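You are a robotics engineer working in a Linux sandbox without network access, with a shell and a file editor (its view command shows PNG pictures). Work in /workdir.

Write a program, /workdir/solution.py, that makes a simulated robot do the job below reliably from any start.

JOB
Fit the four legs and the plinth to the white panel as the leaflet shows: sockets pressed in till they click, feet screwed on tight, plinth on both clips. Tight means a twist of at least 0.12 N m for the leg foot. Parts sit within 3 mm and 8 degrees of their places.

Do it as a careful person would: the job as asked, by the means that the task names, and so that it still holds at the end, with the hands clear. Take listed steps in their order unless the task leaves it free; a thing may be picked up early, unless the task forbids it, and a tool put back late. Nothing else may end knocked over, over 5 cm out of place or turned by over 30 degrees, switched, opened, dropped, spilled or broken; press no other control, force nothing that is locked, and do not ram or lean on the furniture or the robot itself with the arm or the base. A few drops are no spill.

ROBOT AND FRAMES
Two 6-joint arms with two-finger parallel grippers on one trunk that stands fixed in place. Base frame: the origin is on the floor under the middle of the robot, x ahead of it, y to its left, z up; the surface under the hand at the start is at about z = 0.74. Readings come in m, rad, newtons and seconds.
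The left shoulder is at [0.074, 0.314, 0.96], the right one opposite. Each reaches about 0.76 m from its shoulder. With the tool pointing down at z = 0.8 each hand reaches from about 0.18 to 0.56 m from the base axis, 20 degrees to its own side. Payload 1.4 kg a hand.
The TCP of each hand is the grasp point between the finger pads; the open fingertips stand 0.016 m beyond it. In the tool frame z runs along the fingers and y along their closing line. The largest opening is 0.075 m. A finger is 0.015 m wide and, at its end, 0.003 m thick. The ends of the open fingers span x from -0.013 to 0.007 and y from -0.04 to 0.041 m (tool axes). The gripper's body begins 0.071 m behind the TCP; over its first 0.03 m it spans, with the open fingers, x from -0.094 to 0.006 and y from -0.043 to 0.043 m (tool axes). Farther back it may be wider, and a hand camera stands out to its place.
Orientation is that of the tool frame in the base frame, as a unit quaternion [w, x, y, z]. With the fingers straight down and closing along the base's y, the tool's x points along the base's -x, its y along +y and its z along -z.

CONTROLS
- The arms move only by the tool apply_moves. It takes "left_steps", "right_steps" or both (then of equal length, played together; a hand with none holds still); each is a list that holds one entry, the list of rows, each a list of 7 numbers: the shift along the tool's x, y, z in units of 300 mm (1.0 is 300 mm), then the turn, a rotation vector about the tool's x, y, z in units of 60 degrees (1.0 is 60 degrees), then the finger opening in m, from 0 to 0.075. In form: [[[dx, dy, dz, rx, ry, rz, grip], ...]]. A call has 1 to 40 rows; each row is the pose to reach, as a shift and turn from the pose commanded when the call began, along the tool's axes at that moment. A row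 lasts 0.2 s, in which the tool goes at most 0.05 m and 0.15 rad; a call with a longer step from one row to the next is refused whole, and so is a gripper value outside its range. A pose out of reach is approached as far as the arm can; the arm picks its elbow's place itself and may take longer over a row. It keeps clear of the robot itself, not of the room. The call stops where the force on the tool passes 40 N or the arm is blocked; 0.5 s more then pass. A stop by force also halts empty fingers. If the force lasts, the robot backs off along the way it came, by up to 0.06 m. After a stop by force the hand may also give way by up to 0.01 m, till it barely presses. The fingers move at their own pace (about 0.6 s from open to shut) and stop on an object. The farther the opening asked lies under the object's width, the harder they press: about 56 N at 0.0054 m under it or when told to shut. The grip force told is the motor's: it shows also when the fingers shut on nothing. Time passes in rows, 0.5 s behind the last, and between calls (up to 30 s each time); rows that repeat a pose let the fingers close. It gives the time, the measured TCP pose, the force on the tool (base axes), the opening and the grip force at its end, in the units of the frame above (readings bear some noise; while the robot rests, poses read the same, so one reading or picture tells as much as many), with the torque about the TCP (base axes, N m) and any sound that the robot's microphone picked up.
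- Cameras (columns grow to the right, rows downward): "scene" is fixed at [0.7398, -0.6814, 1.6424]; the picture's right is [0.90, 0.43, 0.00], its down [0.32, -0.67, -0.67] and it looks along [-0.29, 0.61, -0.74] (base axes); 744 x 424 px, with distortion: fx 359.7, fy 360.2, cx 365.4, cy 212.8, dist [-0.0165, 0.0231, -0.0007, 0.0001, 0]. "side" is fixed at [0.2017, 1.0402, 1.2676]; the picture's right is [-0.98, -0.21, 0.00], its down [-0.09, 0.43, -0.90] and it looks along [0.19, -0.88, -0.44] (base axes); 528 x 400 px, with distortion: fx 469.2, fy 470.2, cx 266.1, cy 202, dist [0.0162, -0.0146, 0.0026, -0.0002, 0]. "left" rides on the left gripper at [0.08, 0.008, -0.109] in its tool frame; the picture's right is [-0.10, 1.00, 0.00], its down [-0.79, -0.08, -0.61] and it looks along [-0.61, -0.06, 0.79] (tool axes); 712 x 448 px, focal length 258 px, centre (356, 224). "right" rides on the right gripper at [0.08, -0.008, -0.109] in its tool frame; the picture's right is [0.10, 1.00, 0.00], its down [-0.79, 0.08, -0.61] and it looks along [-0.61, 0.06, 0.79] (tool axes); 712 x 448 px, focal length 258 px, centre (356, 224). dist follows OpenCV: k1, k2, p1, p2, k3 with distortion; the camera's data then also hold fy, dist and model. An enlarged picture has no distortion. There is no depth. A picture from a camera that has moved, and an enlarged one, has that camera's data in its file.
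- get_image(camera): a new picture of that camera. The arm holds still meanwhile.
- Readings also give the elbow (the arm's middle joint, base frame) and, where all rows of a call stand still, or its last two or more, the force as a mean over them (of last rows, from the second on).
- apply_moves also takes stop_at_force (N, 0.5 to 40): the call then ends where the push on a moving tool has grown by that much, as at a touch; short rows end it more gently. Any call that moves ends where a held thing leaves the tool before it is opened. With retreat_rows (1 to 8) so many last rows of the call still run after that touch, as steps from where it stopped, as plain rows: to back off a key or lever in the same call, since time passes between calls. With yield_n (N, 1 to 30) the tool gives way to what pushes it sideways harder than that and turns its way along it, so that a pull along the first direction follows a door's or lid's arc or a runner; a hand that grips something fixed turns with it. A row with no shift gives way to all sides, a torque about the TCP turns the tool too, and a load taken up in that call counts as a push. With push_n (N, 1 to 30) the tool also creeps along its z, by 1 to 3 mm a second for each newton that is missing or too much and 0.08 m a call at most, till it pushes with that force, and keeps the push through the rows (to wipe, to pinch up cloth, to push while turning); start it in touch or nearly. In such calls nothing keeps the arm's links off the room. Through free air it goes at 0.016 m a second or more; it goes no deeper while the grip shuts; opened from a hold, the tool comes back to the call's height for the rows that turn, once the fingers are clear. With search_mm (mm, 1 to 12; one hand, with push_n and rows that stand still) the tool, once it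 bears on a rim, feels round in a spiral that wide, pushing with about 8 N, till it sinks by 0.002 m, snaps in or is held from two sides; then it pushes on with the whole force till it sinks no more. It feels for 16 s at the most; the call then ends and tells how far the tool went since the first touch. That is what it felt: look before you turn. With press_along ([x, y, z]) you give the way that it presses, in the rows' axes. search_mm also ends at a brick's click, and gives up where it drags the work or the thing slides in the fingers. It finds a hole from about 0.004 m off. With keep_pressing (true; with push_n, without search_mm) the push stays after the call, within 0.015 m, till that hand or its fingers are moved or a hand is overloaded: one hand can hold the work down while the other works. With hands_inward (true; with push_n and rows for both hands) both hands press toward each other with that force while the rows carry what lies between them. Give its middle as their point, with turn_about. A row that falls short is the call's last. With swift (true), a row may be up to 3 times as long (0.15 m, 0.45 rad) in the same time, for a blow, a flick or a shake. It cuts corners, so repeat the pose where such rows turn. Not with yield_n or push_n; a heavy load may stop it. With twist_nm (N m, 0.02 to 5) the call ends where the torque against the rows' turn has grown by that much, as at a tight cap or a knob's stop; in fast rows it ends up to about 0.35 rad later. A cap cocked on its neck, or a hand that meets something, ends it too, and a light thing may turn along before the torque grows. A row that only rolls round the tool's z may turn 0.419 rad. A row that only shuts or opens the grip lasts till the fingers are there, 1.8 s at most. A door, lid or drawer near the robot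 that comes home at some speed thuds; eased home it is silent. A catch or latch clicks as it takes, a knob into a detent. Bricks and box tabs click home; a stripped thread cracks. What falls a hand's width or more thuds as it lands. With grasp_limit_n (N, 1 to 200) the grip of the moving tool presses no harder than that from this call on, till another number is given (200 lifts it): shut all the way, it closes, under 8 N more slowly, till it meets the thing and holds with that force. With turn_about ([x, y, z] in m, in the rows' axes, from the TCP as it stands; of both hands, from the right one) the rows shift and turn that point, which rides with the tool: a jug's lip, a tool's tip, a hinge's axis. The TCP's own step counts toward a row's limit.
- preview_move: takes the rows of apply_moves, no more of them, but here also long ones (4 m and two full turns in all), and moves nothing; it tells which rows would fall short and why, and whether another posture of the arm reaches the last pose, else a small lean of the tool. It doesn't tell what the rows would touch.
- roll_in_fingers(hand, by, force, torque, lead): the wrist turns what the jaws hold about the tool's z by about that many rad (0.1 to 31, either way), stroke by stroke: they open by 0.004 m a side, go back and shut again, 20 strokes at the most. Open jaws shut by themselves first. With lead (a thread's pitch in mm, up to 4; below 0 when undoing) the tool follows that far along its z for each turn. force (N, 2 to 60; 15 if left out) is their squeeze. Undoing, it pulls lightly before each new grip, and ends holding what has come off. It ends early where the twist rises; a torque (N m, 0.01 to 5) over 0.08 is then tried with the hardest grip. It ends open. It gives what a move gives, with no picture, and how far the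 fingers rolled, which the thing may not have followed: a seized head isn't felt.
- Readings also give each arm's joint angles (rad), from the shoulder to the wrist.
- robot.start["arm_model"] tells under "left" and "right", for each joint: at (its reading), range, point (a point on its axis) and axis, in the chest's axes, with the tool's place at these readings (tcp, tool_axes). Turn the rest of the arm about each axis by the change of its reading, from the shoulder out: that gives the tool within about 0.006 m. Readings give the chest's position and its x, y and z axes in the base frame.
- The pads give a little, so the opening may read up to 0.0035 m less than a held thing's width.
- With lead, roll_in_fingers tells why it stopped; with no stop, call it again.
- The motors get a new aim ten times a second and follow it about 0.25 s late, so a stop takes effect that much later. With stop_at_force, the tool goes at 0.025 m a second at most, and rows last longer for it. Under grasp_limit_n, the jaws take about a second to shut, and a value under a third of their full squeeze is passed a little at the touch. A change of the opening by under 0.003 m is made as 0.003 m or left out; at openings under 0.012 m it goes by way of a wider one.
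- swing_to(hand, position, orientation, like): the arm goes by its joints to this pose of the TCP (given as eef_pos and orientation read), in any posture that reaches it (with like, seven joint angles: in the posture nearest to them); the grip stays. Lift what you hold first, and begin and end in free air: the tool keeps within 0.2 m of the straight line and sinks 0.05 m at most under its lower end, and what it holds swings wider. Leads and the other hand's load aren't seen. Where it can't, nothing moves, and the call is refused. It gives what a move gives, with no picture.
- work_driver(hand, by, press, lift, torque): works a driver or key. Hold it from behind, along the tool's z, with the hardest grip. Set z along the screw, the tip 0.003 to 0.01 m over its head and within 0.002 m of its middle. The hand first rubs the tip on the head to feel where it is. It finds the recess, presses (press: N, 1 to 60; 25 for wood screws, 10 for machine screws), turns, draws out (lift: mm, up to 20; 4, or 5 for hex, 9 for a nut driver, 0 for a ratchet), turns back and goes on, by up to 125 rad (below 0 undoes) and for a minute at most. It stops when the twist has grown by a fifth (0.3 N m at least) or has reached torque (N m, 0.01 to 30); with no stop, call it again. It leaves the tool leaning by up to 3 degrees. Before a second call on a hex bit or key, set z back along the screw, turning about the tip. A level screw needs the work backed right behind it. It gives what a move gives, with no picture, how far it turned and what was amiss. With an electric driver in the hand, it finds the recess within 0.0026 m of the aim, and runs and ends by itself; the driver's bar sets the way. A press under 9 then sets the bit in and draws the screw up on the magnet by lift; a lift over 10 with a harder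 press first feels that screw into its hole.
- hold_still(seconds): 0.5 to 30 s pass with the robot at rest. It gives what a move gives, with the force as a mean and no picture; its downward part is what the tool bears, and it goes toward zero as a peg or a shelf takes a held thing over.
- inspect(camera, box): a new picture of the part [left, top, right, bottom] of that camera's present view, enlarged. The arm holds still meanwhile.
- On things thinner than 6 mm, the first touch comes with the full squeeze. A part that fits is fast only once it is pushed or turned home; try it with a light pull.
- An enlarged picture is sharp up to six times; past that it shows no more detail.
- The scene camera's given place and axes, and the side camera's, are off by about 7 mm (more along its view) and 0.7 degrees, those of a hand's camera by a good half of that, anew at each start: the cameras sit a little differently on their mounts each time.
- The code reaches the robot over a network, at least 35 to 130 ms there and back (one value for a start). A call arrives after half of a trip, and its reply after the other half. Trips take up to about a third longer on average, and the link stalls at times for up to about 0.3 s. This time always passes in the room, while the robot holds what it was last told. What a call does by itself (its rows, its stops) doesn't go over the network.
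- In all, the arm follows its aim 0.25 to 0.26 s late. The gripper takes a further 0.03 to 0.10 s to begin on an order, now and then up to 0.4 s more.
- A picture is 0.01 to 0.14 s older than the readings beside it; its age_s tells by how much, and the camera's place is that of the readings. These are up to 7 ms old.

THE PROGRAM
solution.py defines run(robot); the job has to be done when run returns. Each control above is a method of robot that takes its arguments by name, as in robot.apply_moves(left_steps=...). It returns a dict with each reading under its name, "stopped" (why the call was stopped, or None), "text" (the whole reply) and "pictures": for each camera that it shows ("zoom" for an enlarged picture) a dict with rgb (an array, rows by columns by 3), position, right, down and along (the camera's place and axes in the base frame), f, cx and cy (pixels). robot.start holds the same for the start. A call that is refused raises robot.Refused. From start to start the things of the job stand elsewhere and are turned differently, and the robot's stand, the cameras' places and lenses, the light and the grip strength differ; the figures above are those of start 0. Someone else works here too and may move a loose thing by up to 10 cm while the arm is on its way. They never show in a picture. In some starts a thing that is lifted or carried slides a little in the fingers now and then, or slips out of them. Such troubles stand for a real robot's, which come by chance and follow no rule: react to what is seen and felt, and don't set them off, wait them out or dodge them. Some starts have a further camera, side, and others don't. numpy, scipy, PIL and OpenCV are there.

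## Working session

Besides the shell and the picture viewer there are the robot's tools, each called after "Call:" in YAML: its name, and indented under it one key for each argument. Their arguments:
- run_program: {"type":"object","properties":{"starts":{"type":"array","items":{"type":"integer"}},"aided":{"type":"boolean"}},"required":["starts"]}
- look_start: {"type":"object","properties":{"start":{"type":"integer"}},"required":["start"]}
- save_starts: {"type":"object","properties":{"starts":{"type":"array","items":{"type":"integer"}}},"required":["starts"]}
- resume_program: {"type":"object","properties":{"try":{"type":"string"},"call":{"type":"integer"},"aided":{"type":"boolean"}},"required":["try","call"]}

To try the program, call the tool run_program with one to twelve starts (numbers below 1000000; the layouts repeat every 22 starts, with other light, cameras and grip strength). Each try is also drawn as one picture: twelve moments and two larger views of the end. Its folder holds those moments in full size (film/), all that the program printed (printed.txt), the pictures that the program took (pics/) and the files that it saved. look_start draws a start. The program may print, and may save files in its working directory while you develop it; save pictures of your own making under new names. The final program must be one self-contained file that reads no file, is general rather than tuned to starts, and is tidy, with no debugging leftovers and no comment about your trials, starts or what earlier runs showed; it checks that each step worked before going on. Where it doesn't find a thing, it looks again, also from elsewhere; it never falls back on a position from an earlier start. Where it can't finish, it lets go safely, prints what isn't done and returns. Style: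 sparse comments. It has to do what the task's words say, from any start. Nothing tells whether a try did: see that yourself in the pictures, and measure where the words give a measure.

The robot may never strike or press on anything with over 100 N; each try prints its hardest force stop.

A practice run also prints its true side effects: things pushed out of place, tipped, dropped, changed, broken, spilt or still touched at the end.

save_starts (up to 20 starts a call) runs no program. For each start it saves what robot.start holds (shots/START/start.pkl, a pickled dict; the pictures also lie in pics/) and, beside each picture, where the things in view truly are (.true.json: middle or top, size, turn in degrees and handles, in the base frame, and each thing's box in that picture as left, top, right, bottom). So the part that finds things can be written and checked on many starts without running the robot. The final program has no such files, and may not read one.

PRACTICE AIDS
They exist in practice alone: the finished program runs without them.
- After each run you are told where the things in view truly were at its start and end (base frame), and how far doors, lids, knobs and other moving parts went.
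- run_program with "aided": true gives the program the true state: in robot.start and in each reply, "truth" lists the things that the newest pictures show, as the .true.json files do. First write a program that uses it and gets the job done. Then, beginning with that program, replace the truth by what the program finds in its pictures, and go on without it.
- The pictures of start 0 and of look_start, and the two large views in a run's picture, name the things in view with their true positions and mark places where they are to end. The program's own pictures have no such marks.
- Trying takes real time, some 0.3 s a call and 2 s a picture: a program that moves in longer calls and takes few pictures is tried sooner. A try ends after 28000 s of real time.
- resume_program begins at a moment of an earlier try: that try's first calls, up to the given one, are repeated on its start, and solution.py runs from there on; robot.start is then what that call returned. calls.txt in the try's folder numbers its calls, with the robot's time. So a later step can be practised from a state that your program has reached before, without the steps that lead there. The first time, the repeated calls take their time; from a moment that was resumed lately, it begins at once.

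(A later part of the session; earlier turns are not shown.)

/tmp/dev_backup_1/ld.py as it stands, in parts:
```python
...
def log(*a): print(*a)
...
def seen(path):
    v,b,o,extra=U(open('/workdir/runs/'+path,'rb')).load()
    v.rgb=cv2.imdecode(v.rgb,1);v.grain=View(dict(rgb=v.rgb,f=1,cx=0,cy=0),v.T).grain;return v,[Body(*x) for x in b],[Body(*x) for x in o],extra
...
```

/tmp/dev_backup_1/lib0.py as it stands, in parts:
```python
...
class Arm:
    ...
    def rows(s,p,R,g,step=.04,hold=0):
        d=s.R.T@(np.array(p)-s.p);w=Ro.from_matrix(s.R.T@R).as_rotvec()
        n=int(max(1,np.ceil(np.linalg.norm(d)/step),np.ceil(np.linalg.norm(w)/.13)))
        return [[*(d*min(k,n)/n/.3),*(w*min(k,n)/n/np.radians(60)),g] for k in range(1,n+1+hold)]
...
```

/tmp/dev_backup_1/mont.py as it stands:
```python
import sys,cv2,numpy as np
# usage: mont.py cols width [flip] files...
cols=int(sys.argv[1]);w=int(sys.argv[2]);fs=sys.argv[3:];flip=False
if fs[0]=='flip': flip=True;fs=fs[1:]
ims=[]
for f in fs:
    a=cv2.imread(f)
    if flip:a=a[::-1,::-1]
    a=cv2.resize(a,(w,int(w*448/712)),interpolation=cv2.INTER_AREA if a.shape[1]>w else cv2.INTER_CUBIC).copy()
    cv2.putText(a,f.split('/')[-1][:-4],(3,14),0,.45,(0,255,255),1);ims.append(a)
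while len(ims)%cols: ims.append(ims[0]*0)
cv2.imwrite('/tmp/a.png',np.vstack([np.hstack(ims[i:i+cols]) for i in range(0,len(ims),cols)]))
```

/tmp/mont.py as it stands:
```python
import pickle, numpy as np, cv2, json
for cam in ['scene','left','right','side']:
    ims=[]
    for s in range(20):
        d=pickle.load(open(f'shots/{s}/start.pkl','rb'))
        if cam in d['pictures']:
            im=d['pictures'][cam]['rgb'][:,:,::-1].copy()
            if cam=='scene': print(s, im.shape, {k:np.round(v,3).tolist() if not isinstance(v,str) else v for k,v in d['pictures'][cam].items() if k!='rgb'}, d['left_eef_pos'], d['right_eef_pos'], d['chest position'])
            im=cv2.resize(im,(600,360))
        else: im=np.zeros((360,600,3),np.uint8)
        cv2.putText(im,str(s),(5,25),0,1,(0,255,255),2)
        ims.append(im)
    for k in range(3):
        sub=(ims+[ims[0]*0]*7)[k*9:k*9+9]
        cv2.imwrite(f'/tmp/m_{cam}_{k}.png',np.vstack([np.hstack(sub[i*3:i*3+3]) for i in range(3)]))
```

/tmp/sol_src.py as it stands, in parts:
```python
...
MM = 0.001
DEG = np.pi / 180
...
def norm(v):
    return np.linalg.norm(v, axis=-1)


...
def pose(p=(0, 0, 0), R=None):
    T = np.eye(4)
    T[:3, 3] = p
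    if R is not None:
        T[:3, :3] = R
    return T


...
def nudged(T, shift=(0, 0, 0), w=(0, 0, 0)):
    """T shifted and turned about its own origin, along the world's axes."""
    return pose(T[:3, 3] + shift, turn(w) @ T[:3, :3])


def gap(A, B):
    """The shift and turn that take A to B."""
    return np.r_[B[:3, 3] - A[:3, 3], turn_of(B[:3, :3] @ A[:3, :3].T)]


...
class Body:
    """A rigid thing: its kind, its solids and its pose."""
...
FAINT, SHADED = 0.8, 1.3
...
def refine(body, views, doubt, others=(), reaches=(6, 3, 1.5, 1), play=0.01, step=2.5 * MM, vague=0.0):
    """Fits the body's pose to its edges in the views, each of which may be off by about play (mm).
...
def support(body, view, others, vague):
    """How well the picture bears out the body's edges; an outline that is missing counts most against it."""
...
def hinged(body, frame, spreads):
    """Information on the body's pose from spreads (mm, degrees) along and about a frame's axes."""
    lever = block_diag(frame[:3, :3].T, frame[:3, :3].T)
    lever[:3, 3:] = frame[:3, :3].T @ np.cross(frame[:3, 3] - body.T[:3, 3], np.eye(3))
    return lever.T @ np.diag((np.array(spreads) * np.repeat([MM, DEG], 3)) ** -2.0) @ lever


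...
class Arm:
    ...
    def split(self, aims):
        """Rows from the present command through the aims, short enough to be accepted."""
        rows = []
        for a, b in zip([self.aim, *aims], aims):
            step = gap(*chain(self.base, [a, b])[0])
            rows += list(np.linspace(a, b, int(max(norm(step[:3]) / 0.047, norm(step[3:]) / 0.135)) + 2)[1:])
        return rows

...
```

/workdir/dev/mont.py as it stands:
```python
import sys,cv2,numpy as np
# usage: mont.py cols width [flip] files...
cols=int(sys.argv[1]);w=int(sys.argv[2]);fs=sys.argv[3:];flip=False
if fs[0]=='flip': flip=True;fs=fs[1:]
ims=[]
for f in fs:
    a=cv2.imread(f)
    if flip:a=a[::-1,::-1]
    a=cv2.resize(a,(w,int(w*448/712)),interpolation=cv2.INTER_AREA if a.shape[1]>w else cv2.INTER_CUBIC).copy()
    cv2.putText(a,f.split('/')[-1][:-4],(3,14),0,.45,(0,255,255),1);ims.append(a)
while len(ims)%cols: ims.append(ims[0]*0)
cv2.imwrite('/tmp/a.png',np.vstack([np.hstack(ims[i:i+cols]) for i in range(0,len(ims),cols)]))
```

```bash
cd /workdir/dev; cat p5_room.py p7_grasp.py h.py; cat t14.py; cat ld.py; cat LL
```

```text
# ---------------------------------------------------------------- keeping clear

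FIXTURES = [Body("robot", pose(), [box((-100, 159), (-424, 424), (700, 909))]),
            *(Body("robot", pose(), [Round(880, 1030, 62, BLACK, at=(60, y))]) for y in (300, -300)),
            Body("wall", pose(), [box((850, 1000), (-900, 900), (700, 1500))])]
UNSEEN = Body("unseen", pose(), [box((200, 800), (-750, 750), (740, 900))])
PALM = [(x * MM, y * MM, -68 * MM) for x in range(-77, 0, 17) for y in range(-30, 31, 20)]
HAND_POINTS = np.vstack([solid.skin(16 * MM) for solid in HOUSING + CAMERA_ARM] + [PALM])
FINGER_POINTS = np.vstack([solid.skin(9 * MM) for solid in fingers(0.002)[::2]])


def arm_cloud(arm, q, width):
    """Points and their radii that cover the hand and the links behind it, for joint angles q (n, 6)."""
    T, places, axes = arm.frames(q)
    hand = np.vstack([FINGER_POINTS, HAND_POINTS]) @ T[:, :3, :3].transpose(0, 2, 1) + T[:, None, :3, 3]
    hand[:, :len(FINGER_POINTS)] += np.sign(FINGER_POINTS[:, 1:2]) * (T[:, :3, 1] * np.c_[width / 2 - MM])[:, None]
    motor = places[:, 4] + 0.045 * axes[:, 4]
    links = [places[:, 4], motor, (motor + places[:, 3]) / 2]
    links += [places[:, 3] + t * (places[:, 2] - places[:, 3]) for t in (0, 0.15, 0.3, 0.5, 0.75, 1)]
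    radii = np.r_[np.zeros(hand.shape[1]), np.full(len(links), 0.042)]
    return np.concatenate([hand, np.stack(links, 1)], 1), radii


def clearance(points, radii, bodies, enough=0.04, table=True):
    """For each set of points (n, m, 3), the least distance to the table and the bodies."""
    radii, flat = np.broadcast_to(radii, points.shape[:2]).ravel(), points.reshape(-1, 3)
    columns, least = flat.T.copy(), np.minimum(flat[:, 2] - TABLE * table - radii, enough)
    for body in bodies:
        corners = apply(body.T, body.points)
        low, high = corners.min(0) - enough, corners.max(0) + enough
        near = np.flatnonzero((columns[1] + radii > low[1]) & (columns[1] - radii < high[1]))
        for k in (2, 0):
            near = near[(columns[k, near] + radii[near] > low[k]) & (columns[k, near] - radii[near] < high[k])]
        if len(near):
            least[near] = np.minimum(least[near], body.distance(flat[near]) - radii[near])
    return least.reshape(points.shape[:2]).min(1)


def carried(arm, q, part, hold):
    T = arm.truly(q) @ hold
    return part.points @ T[:, :3, :3].transpose(0, 2, 1) + T[:, None, :3, 3]


def as_obstacle(arm, q, width):
    points, radii = arm_cloud(arm, q[None], width)
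    links = [Body("link", pose(p)) for p in points[0][radii > 0]]
    return links + [Body("hand", arm.truly(q), fingers(width) + HOUSING + CAMERA_ARM)]


def climb(arm, q, room):
    """Small steps from the joint angles q toward height and room."""
    path, steps = [q], unit(np.random.default_rng(0).normal(size=(70, 6))) * [0.025, 0.025, 0.04, 0.06, 0.06, 0.08]
    while len(path) < 22:
        near = path[-1] + steps
        near = near[(slack(near) > min(slack(path[-1]), 0.02)) & (arm.bend(near) > min(arm.bend(path[-1]), 0.4))]
        free = room(near)
        worth = arm.truly(near)[:, 2, 3] + 0.025 * np.log(np.clip(free, 0, 0.03) + 0.003) + 10 * np.minimum(free, 0)
        path.append(near[worth.argmax()])
    return path[::3]


def route(arm, goal, bodies):
    """A way to the joint angles that keeps clear of the bodies, rising from the shoulder where need be."""

    def room(q):
        free = clearance(*arm_cloud(arm, q, arm.width), bodies)
        if arm.held:
            free = np.minimum(free, clearance(carried(arm, q, arm.held, arm.hold), 0.0, bodies))
        return free

    def raised(q, by):
        return np.maximum(q - by * np.array([0, 1, -0.25 * (by > 0.5), 0, 0, 0]), np.minimum(LOW, q))

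    def paths():
        yield from arches([arm.q], [goal])
        if best[0] < -0.008:
            out, into = climb(arm, arm.q, room), climb(arm, goal, room)[::-1]
            for ends in ((out, [goal]), ([arm.q], into), (out, into)):
                yield from arches(*ends)

    def arches(out, into):
        for up, down in sorted(itertools.product((0, 0.12, 0.25, 0.45, 0.7), repeat=2), key=sum):
            yield [*out, raised(out[-1], up), raised(into[0], down), *into]

    ends = np.array([arm.q, goal])
    tight, spots = room(ends), arm.truly(ends)[:, :3, 3]
    best = (-np.inf,)
    for path in paths():
        q = np.vstack([np.linspace(a, b, int(abs(b - a).max() / 0.05) + 2) for a, b in zip(path, path[1:])])
        away = norm(arm.truly(q)[:, None, :3, 3] - spots)
        wanted = np.minimum(0.03, (np.minimum(tight, 0.03) - 0.003 + 0.15 * away).min(1))
        free = room(q)
        best = max(best, ((free - wanted).min(), path[1:], free.min()), key=lambda way: way[0])
        if best[0] >= 0:
            break
    log("route %.4f %.4f" % (best[0], best[2]), len(best[1])) if best[0] < -0.005 or len(best[1]) > 3 else 0
    if best[0] < -0.015 and best[2] < min(tight.min() - 0.002, 0.006):
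        raise Trouble(f"the {arm.side} arm finds no free way")
    return best[1]


def viewpoint(arm, target, heading, tilt, distance, aside=0.0):
    """Joint angles from which the camera sees the target, clear of the fingers."""
    R = pointing(heading, tilt)
    ray = arm.mount[:3, :3] @ unit(np.array([aside, -0.42, 1]))
    return arm.joints(pose(target - R @ (arm.mount[:3, 3] + ray * distance), R))


def bearing(arm, point):
    return np.arctan2(point[1] - arm.base[1], point[0] - arm.base[0])


def lookout(arm, target, aside, tilt, distance, bodies):
    """The viewpoint nearest to the one asked for that the arm can take with room to spare."""
    for more, farther in sorted(itertools.product(range(0, 50, 5), (0, 0.03, 0.06, 0.1, -0.04)),
                                key=lambda change: change[0] + 400 * abs(change[1])):
        q = viewpoint(arm, target, bearing(arm, target) + aside * DEG, (tilt + more) * DEG, distance + farther)
        if slack(q) > 0.06 and arm.bend(q) > 0.3 and clearance(*arm_cloud(arm, q[None], arm.width), bodies)[0] > 0.025:
            return q
    return None


# ---------------------------------------------------------------- choosing grasps

# Width between the fingers, height of the pinch on the part, how far beyond the TCP the pinch lies,
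# and how far the part can slide without falling (mm).
GRIPS = {"socket": (43, 30, 5, 16), "tube": (34, 100, 0, 32), "foot": (51, 38, 3, 16), "clip": (42, 13, 9, 8),
         "plinth": (16, 131, 4, 16)}
FLAT = ("panel", "block", "high block", "robot")
AJAR = 0.018
# The last stations on the way to a grasp: back along the fingers, and up.
APPROACH, FROM_THE_SIDE = ((0.03, 0), (0.03, 0.05)), ((0.025, 0), (0.05, 0))


@functools.cache
def grasps(kind):
    """Tool poses in the part's frame, and widths. The poses in one row hold the part alike."""
    width, height, beyond, _ = GRIPS[kind]

    def row(tilt, headings, x=0.0, width=width, y=0.0, height=height, beyond=beyond):
        return np.array([pose(np.array([x, y, height]) * MM, pointing(heading * DEG, tilt * DEG))
                         @ pose(np.array([2, 0, -beyond]) * MM) for heading in headings]), width * MM

    if kind == "clip":
        rows = [row(tilt, [heading], *((6.75, 55.5) if abs(heading) == 90 else ()))
                for tilt in (-25, 0, 20, 35, 42, 50) for heading in range(-180, 180, 15)]
        rows += [row(tilt, [heading], 6.75, 55.5) for tilt in (-42, -50) for heading in (-90, 90)]
        rows += [row(-46, [heading]) for heading in (-180, -150, -135, -45, -30, 0, 30, 45, 135, 150)]
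        rows += [(pose(CLIP_TOP * MM * Z, turn(X * np.pi)) @ tools, width) for tools, width in rows]
    elif kind == "plinth":
        rows = [row(tilt, [90 * sign], 8, y=-back * sign) for sign in (1, -1)
                for tilt, back in ((0, 0), (20, 0), (33, 0), (40, 14), (45, 20), (52, 30), (60, 34))]
    else:
        rows = [row(tilt, range(0, 360, 10)) for tilt in [*range(-180, 180, 10), 15, 25, 35, 45, 55]]
    if kind == "tube":
        rows += [row(sign * tilt, range(0, 360, 10), height=height, beyond=8) for sign in (1, -1)
                 for height, tilts in ((108, range(40, 131, 10)), (63, range(60, 131, 15))) for tilt in tilts]
    points = np.vstack([solid.skin(4 * MM) for solid in SHAPES[kind]])

    def clear(tool, width):
        closing = [finger for more in (2, 8, 14, 20, 26) for finger in fingers(width + more * MM)]
        return Body("hand", tool, closing + HOUSING + CAMERA_ARM).distance(points).min() > 0

    rows = [(tools, width) for tools, width in rows if clear(tools[0], width)]
    return tuple(np.array(v) for v in zip(*rows))


def round_grasps(places, beyond):
    """Tool poses round a part's axis, 10 degrees apart: one row for each tilt and height."""
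    return np.array([[pose(height * MM * Z, pointing(heading * DEG, tilt * DEG)) @ pose(np.array([2, 0, -beyond]) * MM)
                      for heading in range(0, 360, 10)] for tilt, height in places])


TUBE_HOLDS = round_grasps(itertools.product((-70, -62, -54, -46, -40, 70), (60, 72, 84)), 7)
FOOT_TURNS = round_grasps([(tilt, 38) for tilt in (0, 8, 16, 24, 32, 40, 48, 56, 64, 72)], 4)


def backed(T, back, up=0.0):
    """Tool poses drawn back along the fingers and raised."""
    T = T.copy()
    T[..., :3, 3] += up * Z - back * T[..., :3, 2]
    return T


def ratings(arm, tools, widths, bodies, rises=(), reserve=0.0, approach=APPROACH):
    """How well the arm can come to each tool pose with open fingers, and rise from it; -inf where it can't."""
    q = arm.joints(np.array([backed(tools, *way) for way in [(0, 0), *approach, *((0, up) for up in rises)]]))
    spare, bend = slack(q).min(0), arm.bend(q).min(0) - reserve
    rating = np.full(spare.shape, -np.inf)
    able = (spare > 0.03) & (tools[..., 2, 2] < -0.3) & (bend > 0.19 - 0.75 * reserve)
    if able.any():
        q = q[:, able]
        cloud = arm_cloud(arm, q.reshape(-1, 6), np.tile(np.broadcast_to(widths, len(tools))[able.nonzero()[0]] + AJAR, len(q)))
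        flat, loose = (clearance(*cloud, [body for body in bodies if (body.kind in FLAT) == low], enough, low)
                       .reshape(len(q), -1).min(0) for low, enough in ((True, 0.005), (False, 0.013)))
        ease = np.minimum(spare[able] / 0.25, 1) - np.arccos(-tools[able][:, 2, 2]) - abs(q[0, :, 4:]) @ [0.6, 0.15]
        ease -= 1.5 * np.maximum(0.4 - bend[able], 0) + 12 * np.maximum(0.19 - bend[able], 0)
        rating[able] = np.where((flat > MM) & (loose > 2 * MM), 150 * loose + 100 * flat + ease, -np.inf)
    return rating
import pickle,time,sys,traceback
np.set_printoptions(precision=4,suppress=True,linewidth=190)
LOG=open('log.txt','w')
def log(*a): print(*a,file=LOG,flush=True)
KNOWN=('stops so far','clock','left_','right_','chest','left joints','right joints')
class Logged:
    def __init__(s,r): s.r=r;s.start=r.start;s.Refused=r.Refused;s.n=0;s.truth=r.start.get('truth')
    def __getattr__(s,name):
        def f(**kw):
            s.n+=1
            try: rep=getattr(s.r,name)(**kw)
            except s.r.Refused as e: log('  #%d'%s.n,name,'REFUSED',e);raise
            if 'truth' in rep: s.truth=rep['truth']
            if 'clock' in rep:
                extra=[l for l in rep['text'].split('\n') if l and not l.startswith(KNOWN) and not l.startswith('truth')]
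                opt={k:v for k,v in kw.items() if not k.endswith('_steps') and k not in('position','orientation')}
                if extra or opt: log('  #%d'%s.n,'t%.0f'%rep['clock'],name,opt or '',' | '.join(extra))
            return rep
        return f
class _P(pickle.Pickler):
    def persistent_id(s,o):
        if isinstance(o,Logged): return ('robot',)
        if isinstance(o,type) and globals().get(o.__name__) is o and o.__name__ in ('Arm','Bench','Job','Body','Round','Block','View','Part','Grasp'): return ('class',o.__name__)
        if o is UNSEEN: return ('class','UNSEEN')
class _U(pickle.Unpickler):
    def persistent_load(s,i): return s.robot if i[0]=='robot' else globals()[i[1]]
def checkpoint(B,robot,tag='',extra=None):
    with open('state_%d.pkl'%robot.n,'wb') as f: _P(f).dump((B,extra))
    log('== checkpoint',robot.n,tag)
def restore(robot,run,n):
    with open('/workdir/runs/%s/state_%d.pkl'%(run,n),'rb') as f:
        u=_U(f);u.robot=robot;robot.n=n;return u.load()
def packed(v): return dict(rgb=v.rgb,f=v.f,cx=v.centre[0]+PIXEL_ORIGIN,cy=v.centre[1]+PIXEL_ORIGIN,T=v.T,hidden=[(b.T) for b in v.hidden],width=v.width)
_n=[0]
def show(view,bodies,others=(),tag='',extra=None):
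    im=np.clip(255*(view.rgb[:,:,::-1]/255.)**(1/1.4),0,255).astype('uint8').copy()
    for b in bodies:
        for u in expected_edges(b,view,[o for o in list(bodies)+list(others) if o is not b],2*MM,False,0.8*(b.kind=='clip'))[1]: cv2.circle(im,tuple(np.round(u*16).astype(int)),10,(0,255,0),-1,cv2.LINE_AA,4)
    _n[0]+=1;cv2.imwrite('v%03d_%s.jpg'%(_n[0],tag),im)
    LOG.write('  [v%03d]\n'%_n[0]);v=copy.copy(view);v.rgb=cv2.imencode('.png',view.rgb)[1]
    with open('v%03d_%s.pkl'%(_n[0],tag),'wb') as f: _P(f).dump((v,[(b.kind,b.T,None if b.solids is SHAPES.get(b.kind) else b.solids) for b in bodies],[(b.kind,b.T,None if b.solids is SHAPES.get(b.kind) else b.solids) for b in others],extra))
def run2(robot): work(Job(robot))
def run(robot):
  try: run2(Logged(robot))
  except Exception: print(traceback.format_exc()[-300:]);log(traceback.format_exc())
def upgrade(B):
    if len(B.arms[0].errors)!=17:
        P=Body('panel',B.table.copy())
        for a in B.arms:
            a.sightings=[(q-PLAY*w,s,r) for q,w,s,r in a.sightings];a.errors=np.zeros(17);a.urge=a.way.copy();a.calibrate(P,a is B.arms[0])
        change=P.T@inv(B.table)
        for b in {id(b):b for b in B.things+[B.panel]}.values(): b.T=change@b.T
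        B.table=P.T
    for k,v in dict(table=B.panel.T.copy(),surveys=1,done=set(),tried=[],failed=[]).items(): B.__dict__.setdefault(k,v)
    for a in B.arms:
        for k,v in dict(hold=pose(),limit=200,span=0.,way_out=(),load=0.,borne=np.zeros(6),twist=0.).items(): a.__dict__.setdefault(k,v)
    for b in B.things:
        b.__dict__.setdefault('found',1.);b.__dict__.setdefault('clicked',False)
        if b.kind in SHAPES: b.solids=SHAPES[b.kind]
    return B
def truths(robot,at=None,tag='',names=None):
    if robot.truth is None: return
    robot.get_image(camera='scene')
    log('   T',tag,' | '.join('%s %s y%.0f t%.0f'%(t['name'],t['centre'],t['yaw'],t['tilt']) for t in robot.truth if (names and t['name'] in names) or at is not None and np.hypot(t['centre'][0]-at[0],t['centre'][1]-at[1])<0.03))
def load_view(path):
    with open(path,'rb') as f: v,b,o,extra=_U(f).load()
    v.rgb=cv2.imdecode(v.rgb,1);return v,[Body(*x) for x in b],[Body(*x) for x in o],extra
def snapshot(job):
    r=job.arms[0].robot;_n[0]+=1;ims=[]
    for cam in ('scene','left','right'):
        ims.append(cv2.resize(np.asarray(r.get_image(camera=cam)['pictures'][cam]['rgb'])[:,:,::-1],(712,424)))
    cv2.imwrite('v%03d_fault.jpg'%_n[0],np.hstack(ims));checkpoint(job,r,'fault')
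exec(open('ld.py').read())
import sys
def trial(run,ns,home=None):
    vs=[seen(glob.glob(f'/workdir/runs/{run}/v{n:03d}_measure.pkl')[0].split('runs/')[1]) for n in ns]
    views=[v[0] for v in vs];P,frame=vs[0][1];others=vs[0][2]+[frame]
    T0=P.T.copy();out=[]
    for dx,dy,dz in [(0,0,0),(-15,0,0),(15,0,0),(0,-10,0),(0,10,0),(0,-20,0),(0,20,0)]:
        T=T0@pose(np.array([dx,dy,dz])*MM);s=Body('plinth',T);t=time.time()
        f,c,_=refine(s,views,hinged(s,T,[6,6,5,3,2,2]),others,(14,10,7,5,3,1.5,1),0.2,vague=FAINT)
        g=gap(pose(),inv(T0)@s.T);print((dx,dy),'%.2f %d'%(f,c),(g[:3]*1e3).round(1),(g[3:]/DEG).round(1),'%.1fs'%(time.time()-t))
for ns in ((10,11,12),(16,17,18),(23,24,25)): print(ns);trial('060_start31',ns)
exec(open('/workdir/dev/tools.py').read())
def log(*a): print(*a)
def show(*a,**k): pass
class U(pickle.Unpickler):
    def persistent_load(s,i): return None if i[0]=='robot' else globals()[i[1]]
def state(run,n): return U(open(f'/workdir/runs/{run}/state_{n}.pkl','rb')).load()
def seen(path):
    v,b,o,extra=U(open('/workdir/runs/'+path,'rb')).load()
    v.rgb=cv2.imdecode(v.rgb,1);v.grain=View(dict(rgb=v.rgb,f=1,cx=0,cy=0),v.T).grain;return v,[Body(*x) for x in b],[Body(*x) for x in o],extra
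def run_views(run,B,lo=0,hi=10**9):
    out=[]
    for f in sorted(glob.glob(f'/workdir/runs/{run}/pics/*.png'),key=lambda f:int(f.split('/')[-1].split('_')[0])):
        n=int(f.split('/')[-1].split('_')[0]);side=f[:-4].split('_')[-1]
        if side not in('left','right') or not lo<=n<=hi: continue
        j=json.load(open(f[:-4]+'.json'));j['rgb']=np.ascontiguousarray(cv2.imread(f)[:,:,::-1])
        arm=B.arms[side=='right'];T=nudged(camera_pose(j),arm.skew)@inv(arm.mount);arm.arrive(joints_for(arm.base,T),T,2,.2);arm.width=0.075
        v=View(j,arm.T@arm.true_mount(),arm.own_bodies(arm.T));v.n=n;v.width=0.075;out.append(v)
    return out
def first_state(run):
    n=min(int(f.split('_')[-1][:-4]) for f in glob.glob(f'/workdir/runs/{run}/state_*.pkl'));return state(run,n)[0]
def convert(B):
    """old state -> new model"""
    if len(B.arms[0].errors)==17: return B
    P=Body('panel',B.table.copy())
    for a in B.arms:
        a.sightings=[(q-PLAY*w,s,r) for q,w,s,r in a.sightings];a.errors=np.zeros(17);a.urge=a.way.copy();a.calibrate(P,a is B.arms[0])
    change=P.T@inv(B.table)
    for b in {id(b):b for b in B.things+[B.panel]}.values(): b.T=change@b.T
    B.table=P.T;return B
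#!/bin/bash
/workdir/dev/L $1 | grep -v "anchor\|^  \[v\|correct\|swing_to\|checkpoint\|drag\|poke\|trim\|^seated" | cut -c1-${2:-170}
```

```bash
cd /workdir/dev; cat p3_vision.py
```

```text
# ---------------------------------------------------------------- pictures and model fitting

class View:
    """A picture, its camera's pose, and the bodies of the robot that hide a part of it."""

    def __init__(self, picture, T, hidden=()):
        self.rgb, self.T, self.hidden = np.asarray(picture["rgb"]), T, list(hidden)
        self.f, self.centre = picture["f"], np.array([picture["cx"], picture["cy"]]) - PIXEL_ORIGIN
        self.size = np.array(self.rgb.shape[1::-1])
        rows = cv2.blur(np.float32(self.rgb), (1, 3))[::5]
        self.grain = np.median(norm(rows[:, 3:] - rows[:, :-3])) + 0.1

    @property
    def eye(self):
        return self.T[:3, 3]

    def covered(self, bodies):
        """The pixels in which the bodies lie."""
        mask = np.zeros(self.rgb.shape[:2], np.uint8)
        for body in bodies:
            for solid in body.solids:
                pixels, depth = self.project(apply(body.T, solid.skin(10 * MM)))
                if (depth > 0.01).sum() > 2:
                    cv2.fillConvexPoly(mask, cv2.convexHull(np.int32(8 * pixels[depth > 0.01])), 1, shift=3)
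        return mask

    def uncovered(self, bodies=()):
        return 1 - cv2.dilate(self.covered(self.hidden + list(bodies)), np.ones((5, 5), np.uint8))

    def from_above(self, image, grid):
        """The image's values on a level grid of points; zero where the picture doesn't show them."""
        corner = np.array([grid[0, 1] - grid[0, 0], grid[1, 0] - grid[0, 0], grid[0, 0] - self.eye])
        lens = np.array([[self.f, 0, self.centre[0]], [0, self.f, self.centre[1]], [0, 0, 1]])
        values = cv2.warpPerspective(image, lens @ (corner @ self.T[:3, :3]).T, grid.shape[1::-1],
                                     flags=cv2.INTER_NEAREST | cv2.WARP_INVERSE_MAP)
        x, y, z = grid[:, :1, 0] - self.eye[0], grid[:1, :, 1] - self.eye[1], grid[0, 0, 2] - self.eye[2]
        ahead = x * self.T[0, 2] + y * self.T[1, 2] + z * self.T[2, 2]
        values[(ahead < 0.03) | (x * x + y * y + z * z > 0.65 ** 2)] = 0
        return values

    def project(self, points):
        p = (np.asarray(points) - self.eye) @ self.T[:3, :3]
        return self.centre + self.f * p[..., :2] / np.maximum(p[..., 2:], 1e-3), p[..., 2]

    def rays(self, pixels):
        return unit(np.c_[(pixels - self.centre) / self.f, np.ones(len(pixels))]) @ self.T[:3, :3].T

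    def inside(self, pixels, border=1):
        return ((pixels >= border) & (pixels < self.size - 1 - border)).all(-1)

    def shows(self, points, others=()):
        """Which points lie in the picture with nothing in front of them."""
        pixels, depth = self.project(points)
        front = trace(self.eye, unit(points - self.eye), self.hidden + list(others))[0]
        return self.inside(pixels) & (depth > 0.02) & (front > norm(points - self.eye))


PIXEL_ORIGIN = 0.5
# Colour steps that may show either way round: for a dark part, and for a light one in the shade of the hand.
FAINT, SHADED = 0.8, 1.3


def trace(eye, rays, bodies):
    """For each ray the distance to the first body, that body's number and its expected colour."""
    depth, owner, colour = np.full(len(rays), np.inf), np.full(len(rays), -1), np.tile(WOOD, (len(rays), 1))
    for k, body in enumerate(bodies):
        to = body.middle - eye
        near = np.flatnonzero((to @ to - np.maximum(rays @ to, 0) ** 2) < body.radius ** 2 * 1.1)
        if not len(near):
            continue
        R = body.T[:3, :3]
        o, d = (eye - body.T[:3, 3]) @ R, rays[near] @ R
        for solid in body.solids:
            t, normal, light = solid.hit(o, d)
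            first = t < depth[near]
            if first.any():
                up = np.clip(normal[first] @ R[2], -0.2, 1)[:, None]
                i = near[first]
                depth[i], owner[i] = t[first], k
                colour[i] = (solid.side + up * (solid.colour - solid.side)) * light[first, None]
    return depth, owner, colour


def expected_edges(body, view, others, step, bold, vague=0.0):
    """The body's edge points that should show: places, pixels, normals, colour steps, and which lie on its outline.

    Steps smaller than vague are not trusted: they are given as zero, which stands for any step.
    """
    local_eye = apply(inv(body.T), view.eye)
    points, tangents = (np.vstack(v) for v in zip(*(s.edges(local_eye, step) for s in body.solids)))
    points, tangents = apply(body.T, points), tangents @ body.T[:3, :3].T
    pixels, depth = view.project(points)
    keep = view.inside(pixels, 4) & (depth > 0.03)
    points, tangents, pixels, depth = points[keep], tangents[keep], pixels[keep], depth[keep]
    normals = unit(view.project(points + 1e-5 * tangents)[0] - pixels)[:, ::-1] * [1, -1]
    aside = normals * (0.12 * MM * view.f / depth)[:, None]
    bodies = [body] + list(others) + view.hidden
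    far, owner, colour = trace(view.eye, view.rays(np.vstack([pixels - aside, pixels + aside])), bodies)
    far, owner, colour = far.reshape(2, -1), owner.reshape(2, -1), colour.reshape(2, -1, 3)
    behind = far - norm(points - view.eye)
    change = np.log(colour[1] + 10) - np.log(colour[0] + 10)
    faint = (norm(change) < vague) & ((norm(change) > 0.3) | (behind.max(0) > 0.008))
    change[faint] = 0
    keep = (owner == 0).any(0) & (behind > -MM).any(0) & (owner <= len(others)).all(0)
    keep = np.flatnonzero(keep & (faint | (norm(change) > (0.8 if bold else 0.3))))
    cell = 0.5 * step * view.f / norm(body.middle - view.eye)
    keep = keep[np.unique(np.floor(pixels[keep] / cell) @ [1, 1e4], return_index=True)[1]]
    return points[keep], pixels[keep], normals[keep], change[keep], owner[:, keep].any(0)


def find_edges(view, pixels, normals, change, reach):
    """How far along its normal each expected edge lies in the picture, and how plain it is there."""
    pitch = max(0.5, reach / 20)
    s = np.arange(-int(reach / pitch) - 5, int(reach / pitch) + 6) * pitch
    along = normals[:, ::-1] * [1, -1]
    profile = 0
    for side in (-1.0, 0.0, 1.0):
        at = ((pixels + side * along)[:, None] + s[:, None] * normals[:, None]).astype(np.float32)
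        profile = profile + cv2.remap(view.rgb, at, None, cv2.INTER_LINEAR, borderMode=cv2.BORDER_REPLICATE) / 3.0
    level, faint = np.log(profile + 10), ~change.any(1, keepdims=True)
    steps = level[:, 6:] - level[:, :-6]
    rise = np.where(faint, norm(steps), (steps * unit(change)[:, None]).sum(2)) / np.where(faint, 0.7, norm(change)[:, None])
    peak = (rise[:, 1:-1] >= rise[:, :-2]) & (rise[:, 1:-1] >= rise[:, 2:])
    real = np.clip(norm(profile[:, 7:-1] - profile[:, 1:-7]) / view.grain - 2.2, 0, 1)
    merit = np.minimum(rise[:, 1:-1], 0.5) * peak * real * (1 - 0.5 * (s[4:-4] / s[-4]) ** 2)
    best, rows = merit.argmax(1), np.arange(len(pixels))
    level = (profile * unit(np.where(faint, steps[rows, best + 1], change))[:, None]).sum(2)
    slope = (level[:, 2:] - level[:, :-2])[rows[:, None], best[:, None] + np.arange(7)]
    weight = np.maximum(slope - 0.5 * slope.max(1, keepdims=True), 0) + 1e-9
    offset = s[best + 4] + (weight * np.arange(-3, 4)).sum(1) / weight.sum(1) * pitch
    return offset, merit[rows, best]


def refine(body, views, doubt, others=(), reaches=(6, 3, 1.5, 1), play=0.01, step=2.5 * MM, vague=0.0):
    """Fits the body's pose to its edges in the views, each of which may be off by about play (mm).

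    doubt is the spread of the pose that the body has now (mm and degrees, world axes) or its 6 x 6 information.
    Returns the share of the expected edges that were found in place, their number and the fit's information.
    """
    prior, views, n = body.T.copy(), [copy.copy(view) for view in views], 2 * len(views)
    if np.ndim(doubt) == 1:
        doubt = np.diag((np.array(doubt) * np.repeat([MM, DEG], 3)) ** -2.0)
    doubt = block_diag(doubt, np.eye(n) / (play * MM) ** 2)
    found, count, information, slid = 0.0, 0, np.zeros((6, 6)), np.zeros(n)
    sizes = [view.f / norm(body.middle - view.eye) for view in views]
    for reach in reaches:
        rows = []
        for k, view in enumerate(views):
            points, pixels, normals, change, _ = expected_edges(body, view, others, step, reach > 4, vague)
            if len(points):
                p = (points - view.eye) @ view.T[:3, :3]
                scale = view.f / p[:, 2]
                miss, merit = find_edges(view, pixels, normals, change, max(2.0, reach * MM * np.median(scale)))
                across = np.c_[normals, -(normals * p[:, :2]).sum(1) / p[:, 2]] * scale[:, None] @ view.T[:3, :3].T
                J = np.c_[across, np.cross(points - body.T[:3, 3], across), normals * sizes[k] @ np.eye(2, n, 2 * k)]
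                rows.append((J, miss, merit > 0.1, scale, (norm(change) > 0.8) | ~change.any(1)))
        if not rows:
            continue
        J, miss, plain, scale, strong = (np.concatenate(v) for v in zip(*rows))
        noise = 0.3 + 0.12 * MM * scale
        d, pull = np.zeros(6 + n), doubt @ np.r_[gap(body.T, prior), -slid]
        for soft in (1.0, 0.7, 0.45, 0.3, 0.2, 0.2):
            width = np.maximum(noise * 1.5, soft * reach * MM * scale)
            weight = plain / (1 + ((miss - J @ d) / width) ** 2) ** 2 / (noise + width / 3) ** 2 / 4
            information = J.T @ (J * weight[:, None])
            d = np.linalg.solve(information + doubt, J.T @ (weight * miss) + pull)
        body.T, slid = nudged(body.T, d[:3], d[3:6]), slid + d[6:]
        for view, size, shift in zip(views, sizes, d[6:].reshape(-1, 2)):
            view.centre = view.centre + size * shift
        agree = plain & (abs(miss - J @ d) < 2.2 * noise)
        count, weight = int(agree.sum()), np.where(strong, 1, 0.15)
        found = agree @ weight / weight.sum()
    return found, count, information[:6, :6]


def support(body, view, others, vague):
    """How well the picture bears out the body's edges; an outline that is missing counts most against it."""
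    points, pixels, normals, change, outline = expected_edges(body, view, others, 1.5 * MM, False, vague)
    if not len(points):
        return 0.0
    scale = view.f / view.project(points)[1]
    miss, merit = find_edges(view, pixels, normals, change, max(2.0, 0.5 * MM * np.median(scale)))
    hit = np.minimum(merit / 0.4, 1) * np.clip(2 - abs(miss) / (0.45 + 0.18 * MM * scale), 0, 1)
    return (hit - (1 - hit) * np.where(outline, 2, 0.3)).sum()


def hinged(body, frame, spreads):
    """Information on the body's pose from spreads (mm, degrees) along and about a frame's axes."""
    lever = block_diag(frame[:3, :3].T, frame[:3, :3].T)
    lever[:3, 3:] = frame[:3, :3].T @ np.cross(frame[:3, 3] - body.T[:3, 3], np.eye(3))
    return lever.T @ np.diag((np.array(spreads) * np.repeat([MM, DEG], 3)) ** -2.0) @ lever
```

```bash
cd /workdir/runs; for r in $(ls -d 05* 06* 04[5-9]* 2>/dev/null); do n=$(grep -c "^  head" $r/log.txt 2>/dev/null); if [ "$n" != "0" ] && [ -n "$n" ]; then echo "$r: $(grep -B5 '^  head' $r/log.txt | grep -E '\[v|clip off|head|^measure' | tr '\n' ' ' | sed -E 's/measure clip//g; s/\[ *-?[0-9. -]+\] first [0-9. ]+//g; s/ +/ /g; s/(\.[0-9])[0-9]+/\1/g' | cut -c1-420)"; fi; done
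```

```text
054_start11:  0.6 138 [v083] [v084] clip off 0.8 head [ -3.6 -101.2 31.0] 0.7 152 [v085] [v086] clip off 2.9 head [ -2.8 100.5 29.2] 0.6 141 [v096] [v097] clip off 1.1 head [ -2.7 -100.3 30.5] 0.7 143 [v098] [v099] clip off 0.8 head [-3.1 99.1 28.6] 0.6 140 [v107] [v108] clip off 0.4 head [ -3.4 -101.5 30.8] 0.7 149 [v109] [v110] clip off 0.5 head [-2.5 98.8 28.8] 0.6 142 [v118] [v119] clip off -0.1 head [ -3.8 -101.5 30.5] 0.7 1
054_start13:  0.7 134 [v087] [v088] clip off 0.4 head [ -3.5 -100.8 31.1] 0.9 179 [v089] [v090] clip off 0.5 head [-4.1 99.5 30.0] 0.7 131 [v100] [v101] clip off 0.4 head [ -3.2 -101.0 30.7] 0.8 181 [v102] [v103] clip off 1.1 head [-2.4 99.5 29.5] 0.7 137 [v111] [v112] clip off 0.1 head [ -2.2 -99.5 30.5] 0.8 174 [v113] [v114] clip off 0.6 head [ -2.6 100.5 29.5] 
054_start5:  0.7 152 [v096] [v097] clip off 1.5 head [ -3.7 -101.3 30.6] 0.8 168 [v098] [v099] clip off 2.5 head [-3.1 99.4 29.5] 0.7 161 [v107] [v108] clip off 1.5 head [ -2.3 -98.7 30.6] 0.8 164 [v109] [v110] clip off 1.9 head [ -1.9 101.5 29.2] 
055_start15:  0.7 156 [v139] [v140] clip off -1.9 head [ -3.3 -100.7 30.9] 0.8 173 [v141] [v142] clip off 0.1 head [ -2.8 101.0 30.1] 
055_start18:  0.7 153 [v121] [v122] clip off -0.3 head [ -3.9 -100.1 30.6] 0.8 163 [v123] [v124] clip off 0.5 head [ -3.5 100.2 28.1] 0.7 153 [v132] [v133] clip off -0.9 head [ -1.8 -99.4 30.5 ] 0.8 162 [v134] [v135] clip off 0.2 head [ -2.3 101.6 29.3] 
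055_start4:  0.8 178 [v120] [v121] clip off -0.3 head [ -3.4 -100.1 30.8] 0.9 184 [v122] [v123] clip off 0.2 head [ -3.4 100.5 29.3] 
056_start23:  0.6 146 [v123] [v124] clip off -0.4 head [ -3.1 -100.7 30.5] 0.8 174 [v125] [v126] clip off 0.1 head [ -3.3 100.0 28.6] 
056_start25:  0.8 171 [v117] [v118] clip off 0.1 head [ -4.0 -100.1 31.0] 0.8 84 [v119] clip off 0.4 head [-3.5 99.8 28.3 ] 
056_start36:  0.8 176 [v131] [v132] clip off -0.9 head [ -1.9 -98.5 30.3] 0.8 162 [v133] [v134] clip off 0.7 head [ -2.7 101.8 28.9] 
060_start31:  0.8 183 [v053] [v054] clip off -0.6 head [ -2.1 -99.3 30.9] 0.8 163 [v055] [v056] clip off 0.5 head [ -2.2 100.8 28.8] 
061_start39:  0.8 150 [v032] [v033] clip off -0.0 head [ -3.0 -101.5 30.3] 0.8 87 [v034] clip off 0.4 head [-3.6 98.6 28.6] 
062_start22:  0.9 182 [v131] [v132] clip off 0.4 head [ -3.1 -101.5 30.5] 0.9 163 [v133] [v134] clip off -72.0 head [-26.8 66.6 30.4] 
062_start24:  0.7 164 [v118] [v119] clip off -0.9 head [ -3.3 -100.0 31.2] 0.8 174 [v120] [v121] clip off 0.3 head [ -3.2 101.2 30.3] 
062_start27:  0.6 149 [v122] [v123] clip off 2.4 head [ -2.3 -100.6 30.5] 0.8 79 [v124] clip off 2.8 head [-1.7 99.8 28.0] 0.6 151 [v132] [v133] clip off -0.3 head [ -2.5 -99.2 31.1] 0.8 78 [v134] clip off 0.2 head [ -1.8 101.6 28.9] 
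062_start28:  0.8 172 [v134] [v135] clip off -0.9 head [ -1.6 -99.7 30.6] 0.8 176 [v136] [v137] clip off -0.0 head [ -2.9 100.6 29.0] 
062_start29:  0.7 164 [v122] [v123] clip off -1.4 head [ -2.6 -98.8 30.3] 0.8 174 [v124] [v125] clip off 0.1 head [ -2.8 101.6 30.1] 
062_start30:  0.7 158 [v131] [v132] clip off -0.3 head [ -3.2 -100.2 30.7] 0.8 172 [v133] [v134] clip off 0.6 head [ -1.8 100.5 29.4] 
```

```bash
cd /workdir/dev; cat > t17.py <<'EOF'
exec(open('ld.py').read())
import re,sys
from multiprocessing import Pool
def cases(run,rail=True):
    L=open(f'/workdir/runs/{run}/log.txt').read().split('\n');out=[]
    for i,l in enumerate(L):
        if l.startswith('clip off') and (L[i+1].startswith('  head'))==rail:
            ns=[];j=i-1
            while L[j].startswith('  [v'): ns.append(int(L[j][4:7]));j-=1
            out.append((run,ns[::-1],float(l.split()[2])))
    return out
def one(c):
    run,ns,off=c
    vs=[seen(f'{run}/v{n:03d}_measure.pkl') for n in ns]
    views=[v[0] for v in vs];P,frame=vs[0][1];others=vs[0][2]+[frame]
    home=pose(P.T[:3,3],frame.T[:3,:3]);rows=[]
    for by in range(-90,91,18):
        T=nudged(home,w=Z*by*DEG);b=Body('clip',T)
        f,n,_=refine(b,views,hinged(b,T,[1.5,1.5,1.5,1,1,15]),others,(5,3,1.5,1),0.2)
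        rows.append((gap(home,b.T)[5]/DEG,f*n,sum(support(b,v,others,0) for v in views),sum(support(b,v,others,SHADED) for v in views),f,n))
    return c,np.array(rows)
if __name__=='__main__':
    runs='054_start11 054_start13 054_start5 055_start15 055_start18 055_start4 056_start23 056_start25 056_start36 060_start31 061_start39 062_start22 062_start24 062_start27 062_start28 062_start29 062_start30'.split()
    cs=[c for r in runs for c in cases(r)[:2]]
    for c,R in Pool(4).map(one,cs):
        near=abs(R[:,0])<6;far=abs(R[:,0])>12
        print(c[0],c[1],' | '.join('%5.0f %5.0f (%3.0f)'%(R[near,k].max() if near.any() else -999,R[far,k].max(),R[far][R[far,k].argmax(),0]) for k in (1,2,3)))
EOF
nproc; time python3 t17.py; python3 mont.py 2 700 /workdir/runs/062_start22/v13[1-4]_measure.jpg
```

```text
2
054_start11 [83, 84]    94    78 ( 21) |   162   145 ( 72) |   220   191 ( 72)
054_start11 [85, 86]   127   103 (-54) |   194   150 (-72) |   284   211 (-72)
054_start13 [87, 88]    83    85 ( 79) |   121   109 ( 79) |   173   156 ( 79)
054_start13 [89, 90]   168   127 (-72) |   238   164 (-72) |   311   237 (-72)
054_start5 [96, 97]   119   100 ( 46) |   194   178 ( 72) |   250   234 ( 72)
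054_start5 [98, 99]   149   131 (-72) |   243   205 (-72) |   318   253 (-72)
055_start15 [139, 140]   115    84 ( 19) |   181   141 ( 72) |   266   215 ( 72)
055_start15 [141, 142]   155   125 (-18) |   209   168 (-72) |   281   224 (-72)
055_start18 [121, 122]   109    77 ( 19) |   184   136 ( 72) |   276   207 ( 72)
055_start18 [123, 124]   150   134 (-90) |   240   201 (-72) |   317   260 (-72)
055_start4 [120, 121]   150   110 ( 38) |   226   171 ( 72) |   288   214 ( 72)
055_start4 [122, 123]   169   134 (-72) |   252   186 (-72) |   324   252 (-72)
056_start23 [123, 124]   108    89 ( 72) |   168   141 ( 72) |   242   193 ( 72)
056_start23 [125, 126]   150   126 (-72) |   235   185 (-72) |   311   249 (-72)
056_start25 [117, 118]   145   116 ( 72) |   244   174 ( 72) |   289   213 ( 72)
056_start25 [119]    53    51 (-17) |    73    58 (-36) |   112   102 (-17)
056_start36 [131, 132]   130   109 ( 79) |   166   157 ( 72) |   253   214 ( 15)
056_start36 [133, 134]   146   118 (-72) |   220   173 (-72) |   299   238 (-72)
060_start31 [53, 54]   158   135 ( 72) |   212   179 ( 72) |   284   247 ( 72)
060_start31 [55, 56]   145   137 (-72) |   239   209 (-72) |   299   262 (-72)
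061_start39 [32, 33]   145   120 ( 77) |   205   143 ( 77) |   299   241 ( 72)
061_start39 [34]    81    67 (-77) |   134    95 (-54) |   180   130 (-15)
062_start22 [131, 132]   154   141 ( 91) |   197   187 ( 72) |   258   237 ( 72)
062_start22 [133, 134]   150   150 (-72) |   228   220 (-72) |   302   273 (-72)
062_start24 [118, 119]   128   100 ( 55) |   174   132 ( 72) |   270   214 ( 72)
062_start24 [120, 121]   152   125 (-53) |   204   163 (-72) |   277   218 (-72)
062_start27 [122, 123]    98    81 ( 53) |   158   130 ( 72) |   234   203 ( 72)
062_start27 [124]    65    59 (-16) |   100    71 (-72) |   142   102 (-16)
062_start28 [134, 135]   145   105 ( 19) |   179   128 ( 72) |   263   208 ( 72)
062_start28 [136, 137]   165   131 (-72) |   230   175 (-72) |   306   245 (-72)
062_start29 [122, 123]   127   105 ( 72) |   168   131 ( 72) |   254   207 ( 72)
062_start29 [124, 125]   158   147 (-72) |   253   216 (-72) |   324   280 (-46)
062_start30 [131, 132]   123   108 ( 72) |   184   134 ( 72) |   254   201 ( 72)
062_start30 [133, 134]   160   143 (-72) |   229   181 (-46) |   297   243 (-46)
real	0m14.520s
user	0m27.865s
sys	0m0.243s
```

View /tmp/a.png

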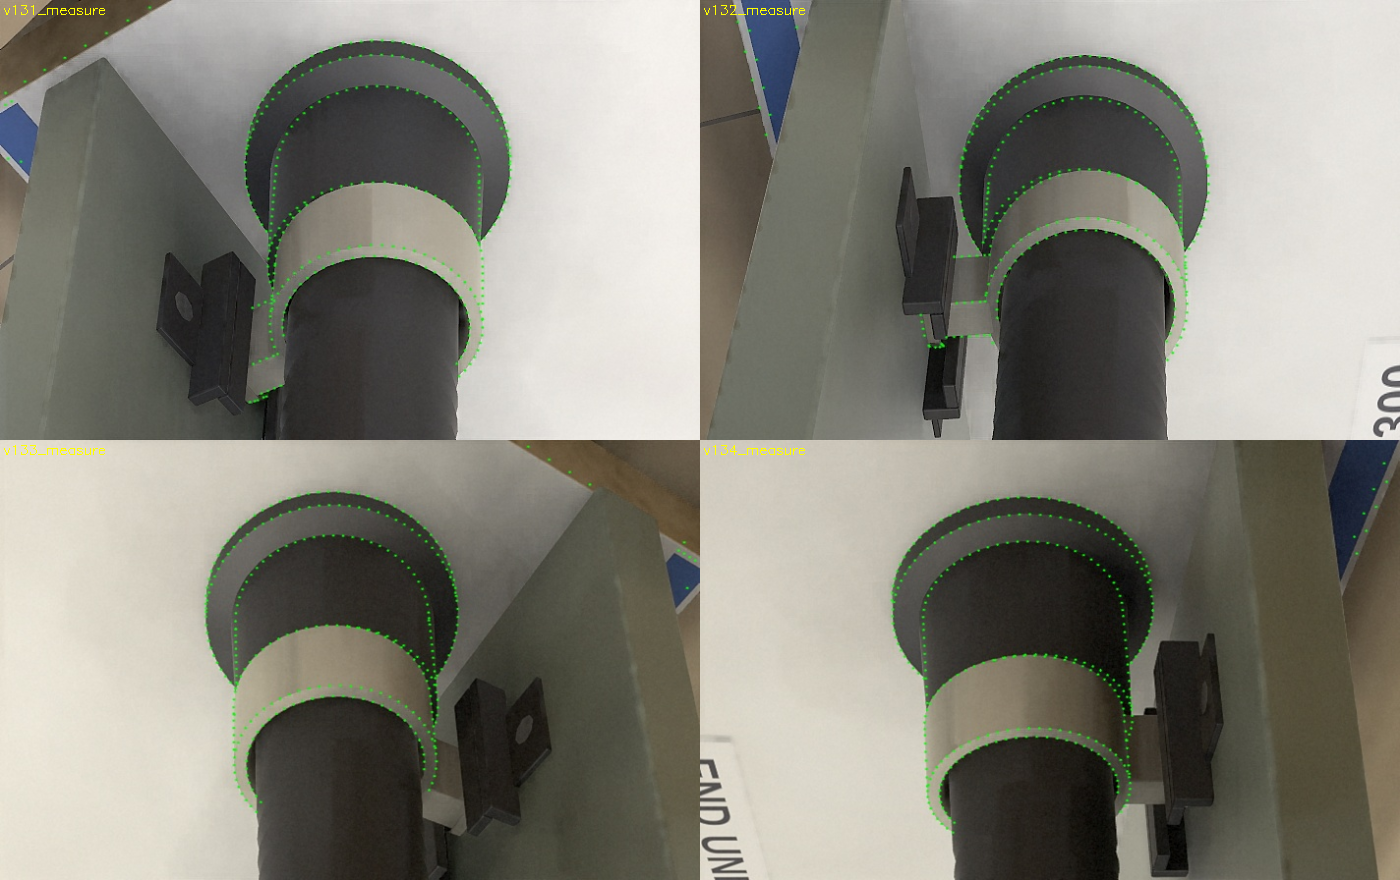

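```bash
cd /workdir/dev; cat > t18.py <<'EOF'
exec(open('t17.py').read().split("if __name__")[0])
runs='054_start11 054_start13 054_start5 055_start15 055_start18 055_start4 056_start23 056_start25 056_start36 060_start31 061_start39 062_start22 062_start24 062_start27 062_start28 062_start29 062_start30'.split()
cs=[c for r in runs for c in cases(r,False)]
print(len(cs));n=0;M=[]
for c,R in Pool(2).map(one,cs):
    a,b=R[R[:,1].argmax(),0],R[R[:,3].argmax(),0]
    far=abs(R[:,0]-b)>12;far2=abs(R[:,0]-a)>12
    M.append((R[far2,1].max()/R[:,1].max(),R[far,3].max()/R[:,3].max(),a-b))
    if abs(a-b)>1.5: print(c,'%.1f %.1f'%(a,b),R[R[:,1].argmax()].round(1),R[R[:,3].argmax()].round(1))
M=np.array(M);print(np.sort(M[:,0])[-6:],np.sort(M[:,1])[-6:],M[:,2].std())
EOF
time python3 t18.py
```

```text
112
('062_start22', [151, 152], 0.49989911856176816) 0.5 71.9 [  0.5 148.3  36.7  77.5   0.9 164. ] [71.9 51.2 27.2 77.7  0.7 78. ]
[0.8644 0.8816 0.8878 0.9138 0.9374 0.9477] [0.9368 0.944  0.982  0.9821 0.9864 0.9969] 6.716535516271908
real	0m37.784s
user	1m12.012s
sys	0m0.474s
```

```bash
cd /workdir/dev; cat > t18.py <<'EOF'
exec(open('t17.py').read().split("if __name__")[0])
runs='054_start11 054_start13 054_start5 055_start15 055_start18 055_start4 056_start23 056_start25 056_start36 060_start31 061_start39 062_start22 062_start24 062_start27 062_start28 062_start29 062_start30'.split()
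for rail in (True,False):
  cs=[c for r in runs for c in cases(r,rail)]
  M=[]
  for c,R in Pool(2).map(one,cs):
    s=R[:,1]+R[:,3];b=R[s.argmax(),0]
    far=abs(R[:,0]-b)>12
    M.append((s[far].max()/s.max(),b,b-c[2]))
  M=np.array(M);print(len(M),np.sort(M[:,0])[-8:],abs(M[:,1]).max() if rail else abs(M[:,2]).max())
def pl(c):
    run,ns=c
    vs=[seen(f'{run}/v{n:03d}_measure.pkl') for n in ns]
    views=[v[0] for v in vs];P,frame=vs[0][1];others=vs[0][2]+[frame];T0=P.T.copy();R=[]
    for d in [(0,0,0),(-15,0,0),(15,0,0),(0,-11,0),(0,11,0),(2,2,0),(-2,-2,0)]:
        T=T0@pose(np.array(d)*MM);s=Body('plinth',T)
        f,n,_=refine(s,views,hinged(s,T,[6,6,5,3,2,2]),others,(14,10,7,5,3,1.5,1),0.2,vague=FAINT)
        R.append((norm(gap(T0,s.T)[:3])*1e3,f*n,f*n+sum(support(s,v,others,SHADED) for v in views)))
    R=np.array(R);return c,R[R[:,1].argmax(),0],R[R[:,2].argmax(),0]
cs=[]
for run in runs[-8:]:
    L=open(f'/workdir/runs/{run}/log.txt').read().split('\n')
    for i,l in enumerate(L):
        if l.startswith('plinth off'):
            ns=[];j=i-1
            while L[j].startswith('  [v'): ns.append(int(L[j][4:7]));j-=1
            cs.append((run,ns[::-1]))
out=Pool(2).map(pl,cs);print(len(out),np.sort([o[1] for o in out])[-5:],np.sort([o[2] for o in out])[-5:])
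EOF
time python3 t18.py
```

```text
52 [0.8864 0.8953 0.8985 0.899  0.9268 0.9294 0.9363 0.946 ] 3.1582697163614983
112 [0.843  0.878  0.8805 0.9177 0.9223 0.9223 0.9313 0.9599] 0.662609026228028
36 [0.8007 0.8679 0.9245 1.2215 6.5439] [0.8007 0.8679 0.9245 1.2215 6.5502]
real	1m47.564s
user	3m17.794s
sys	0m0.891s
```

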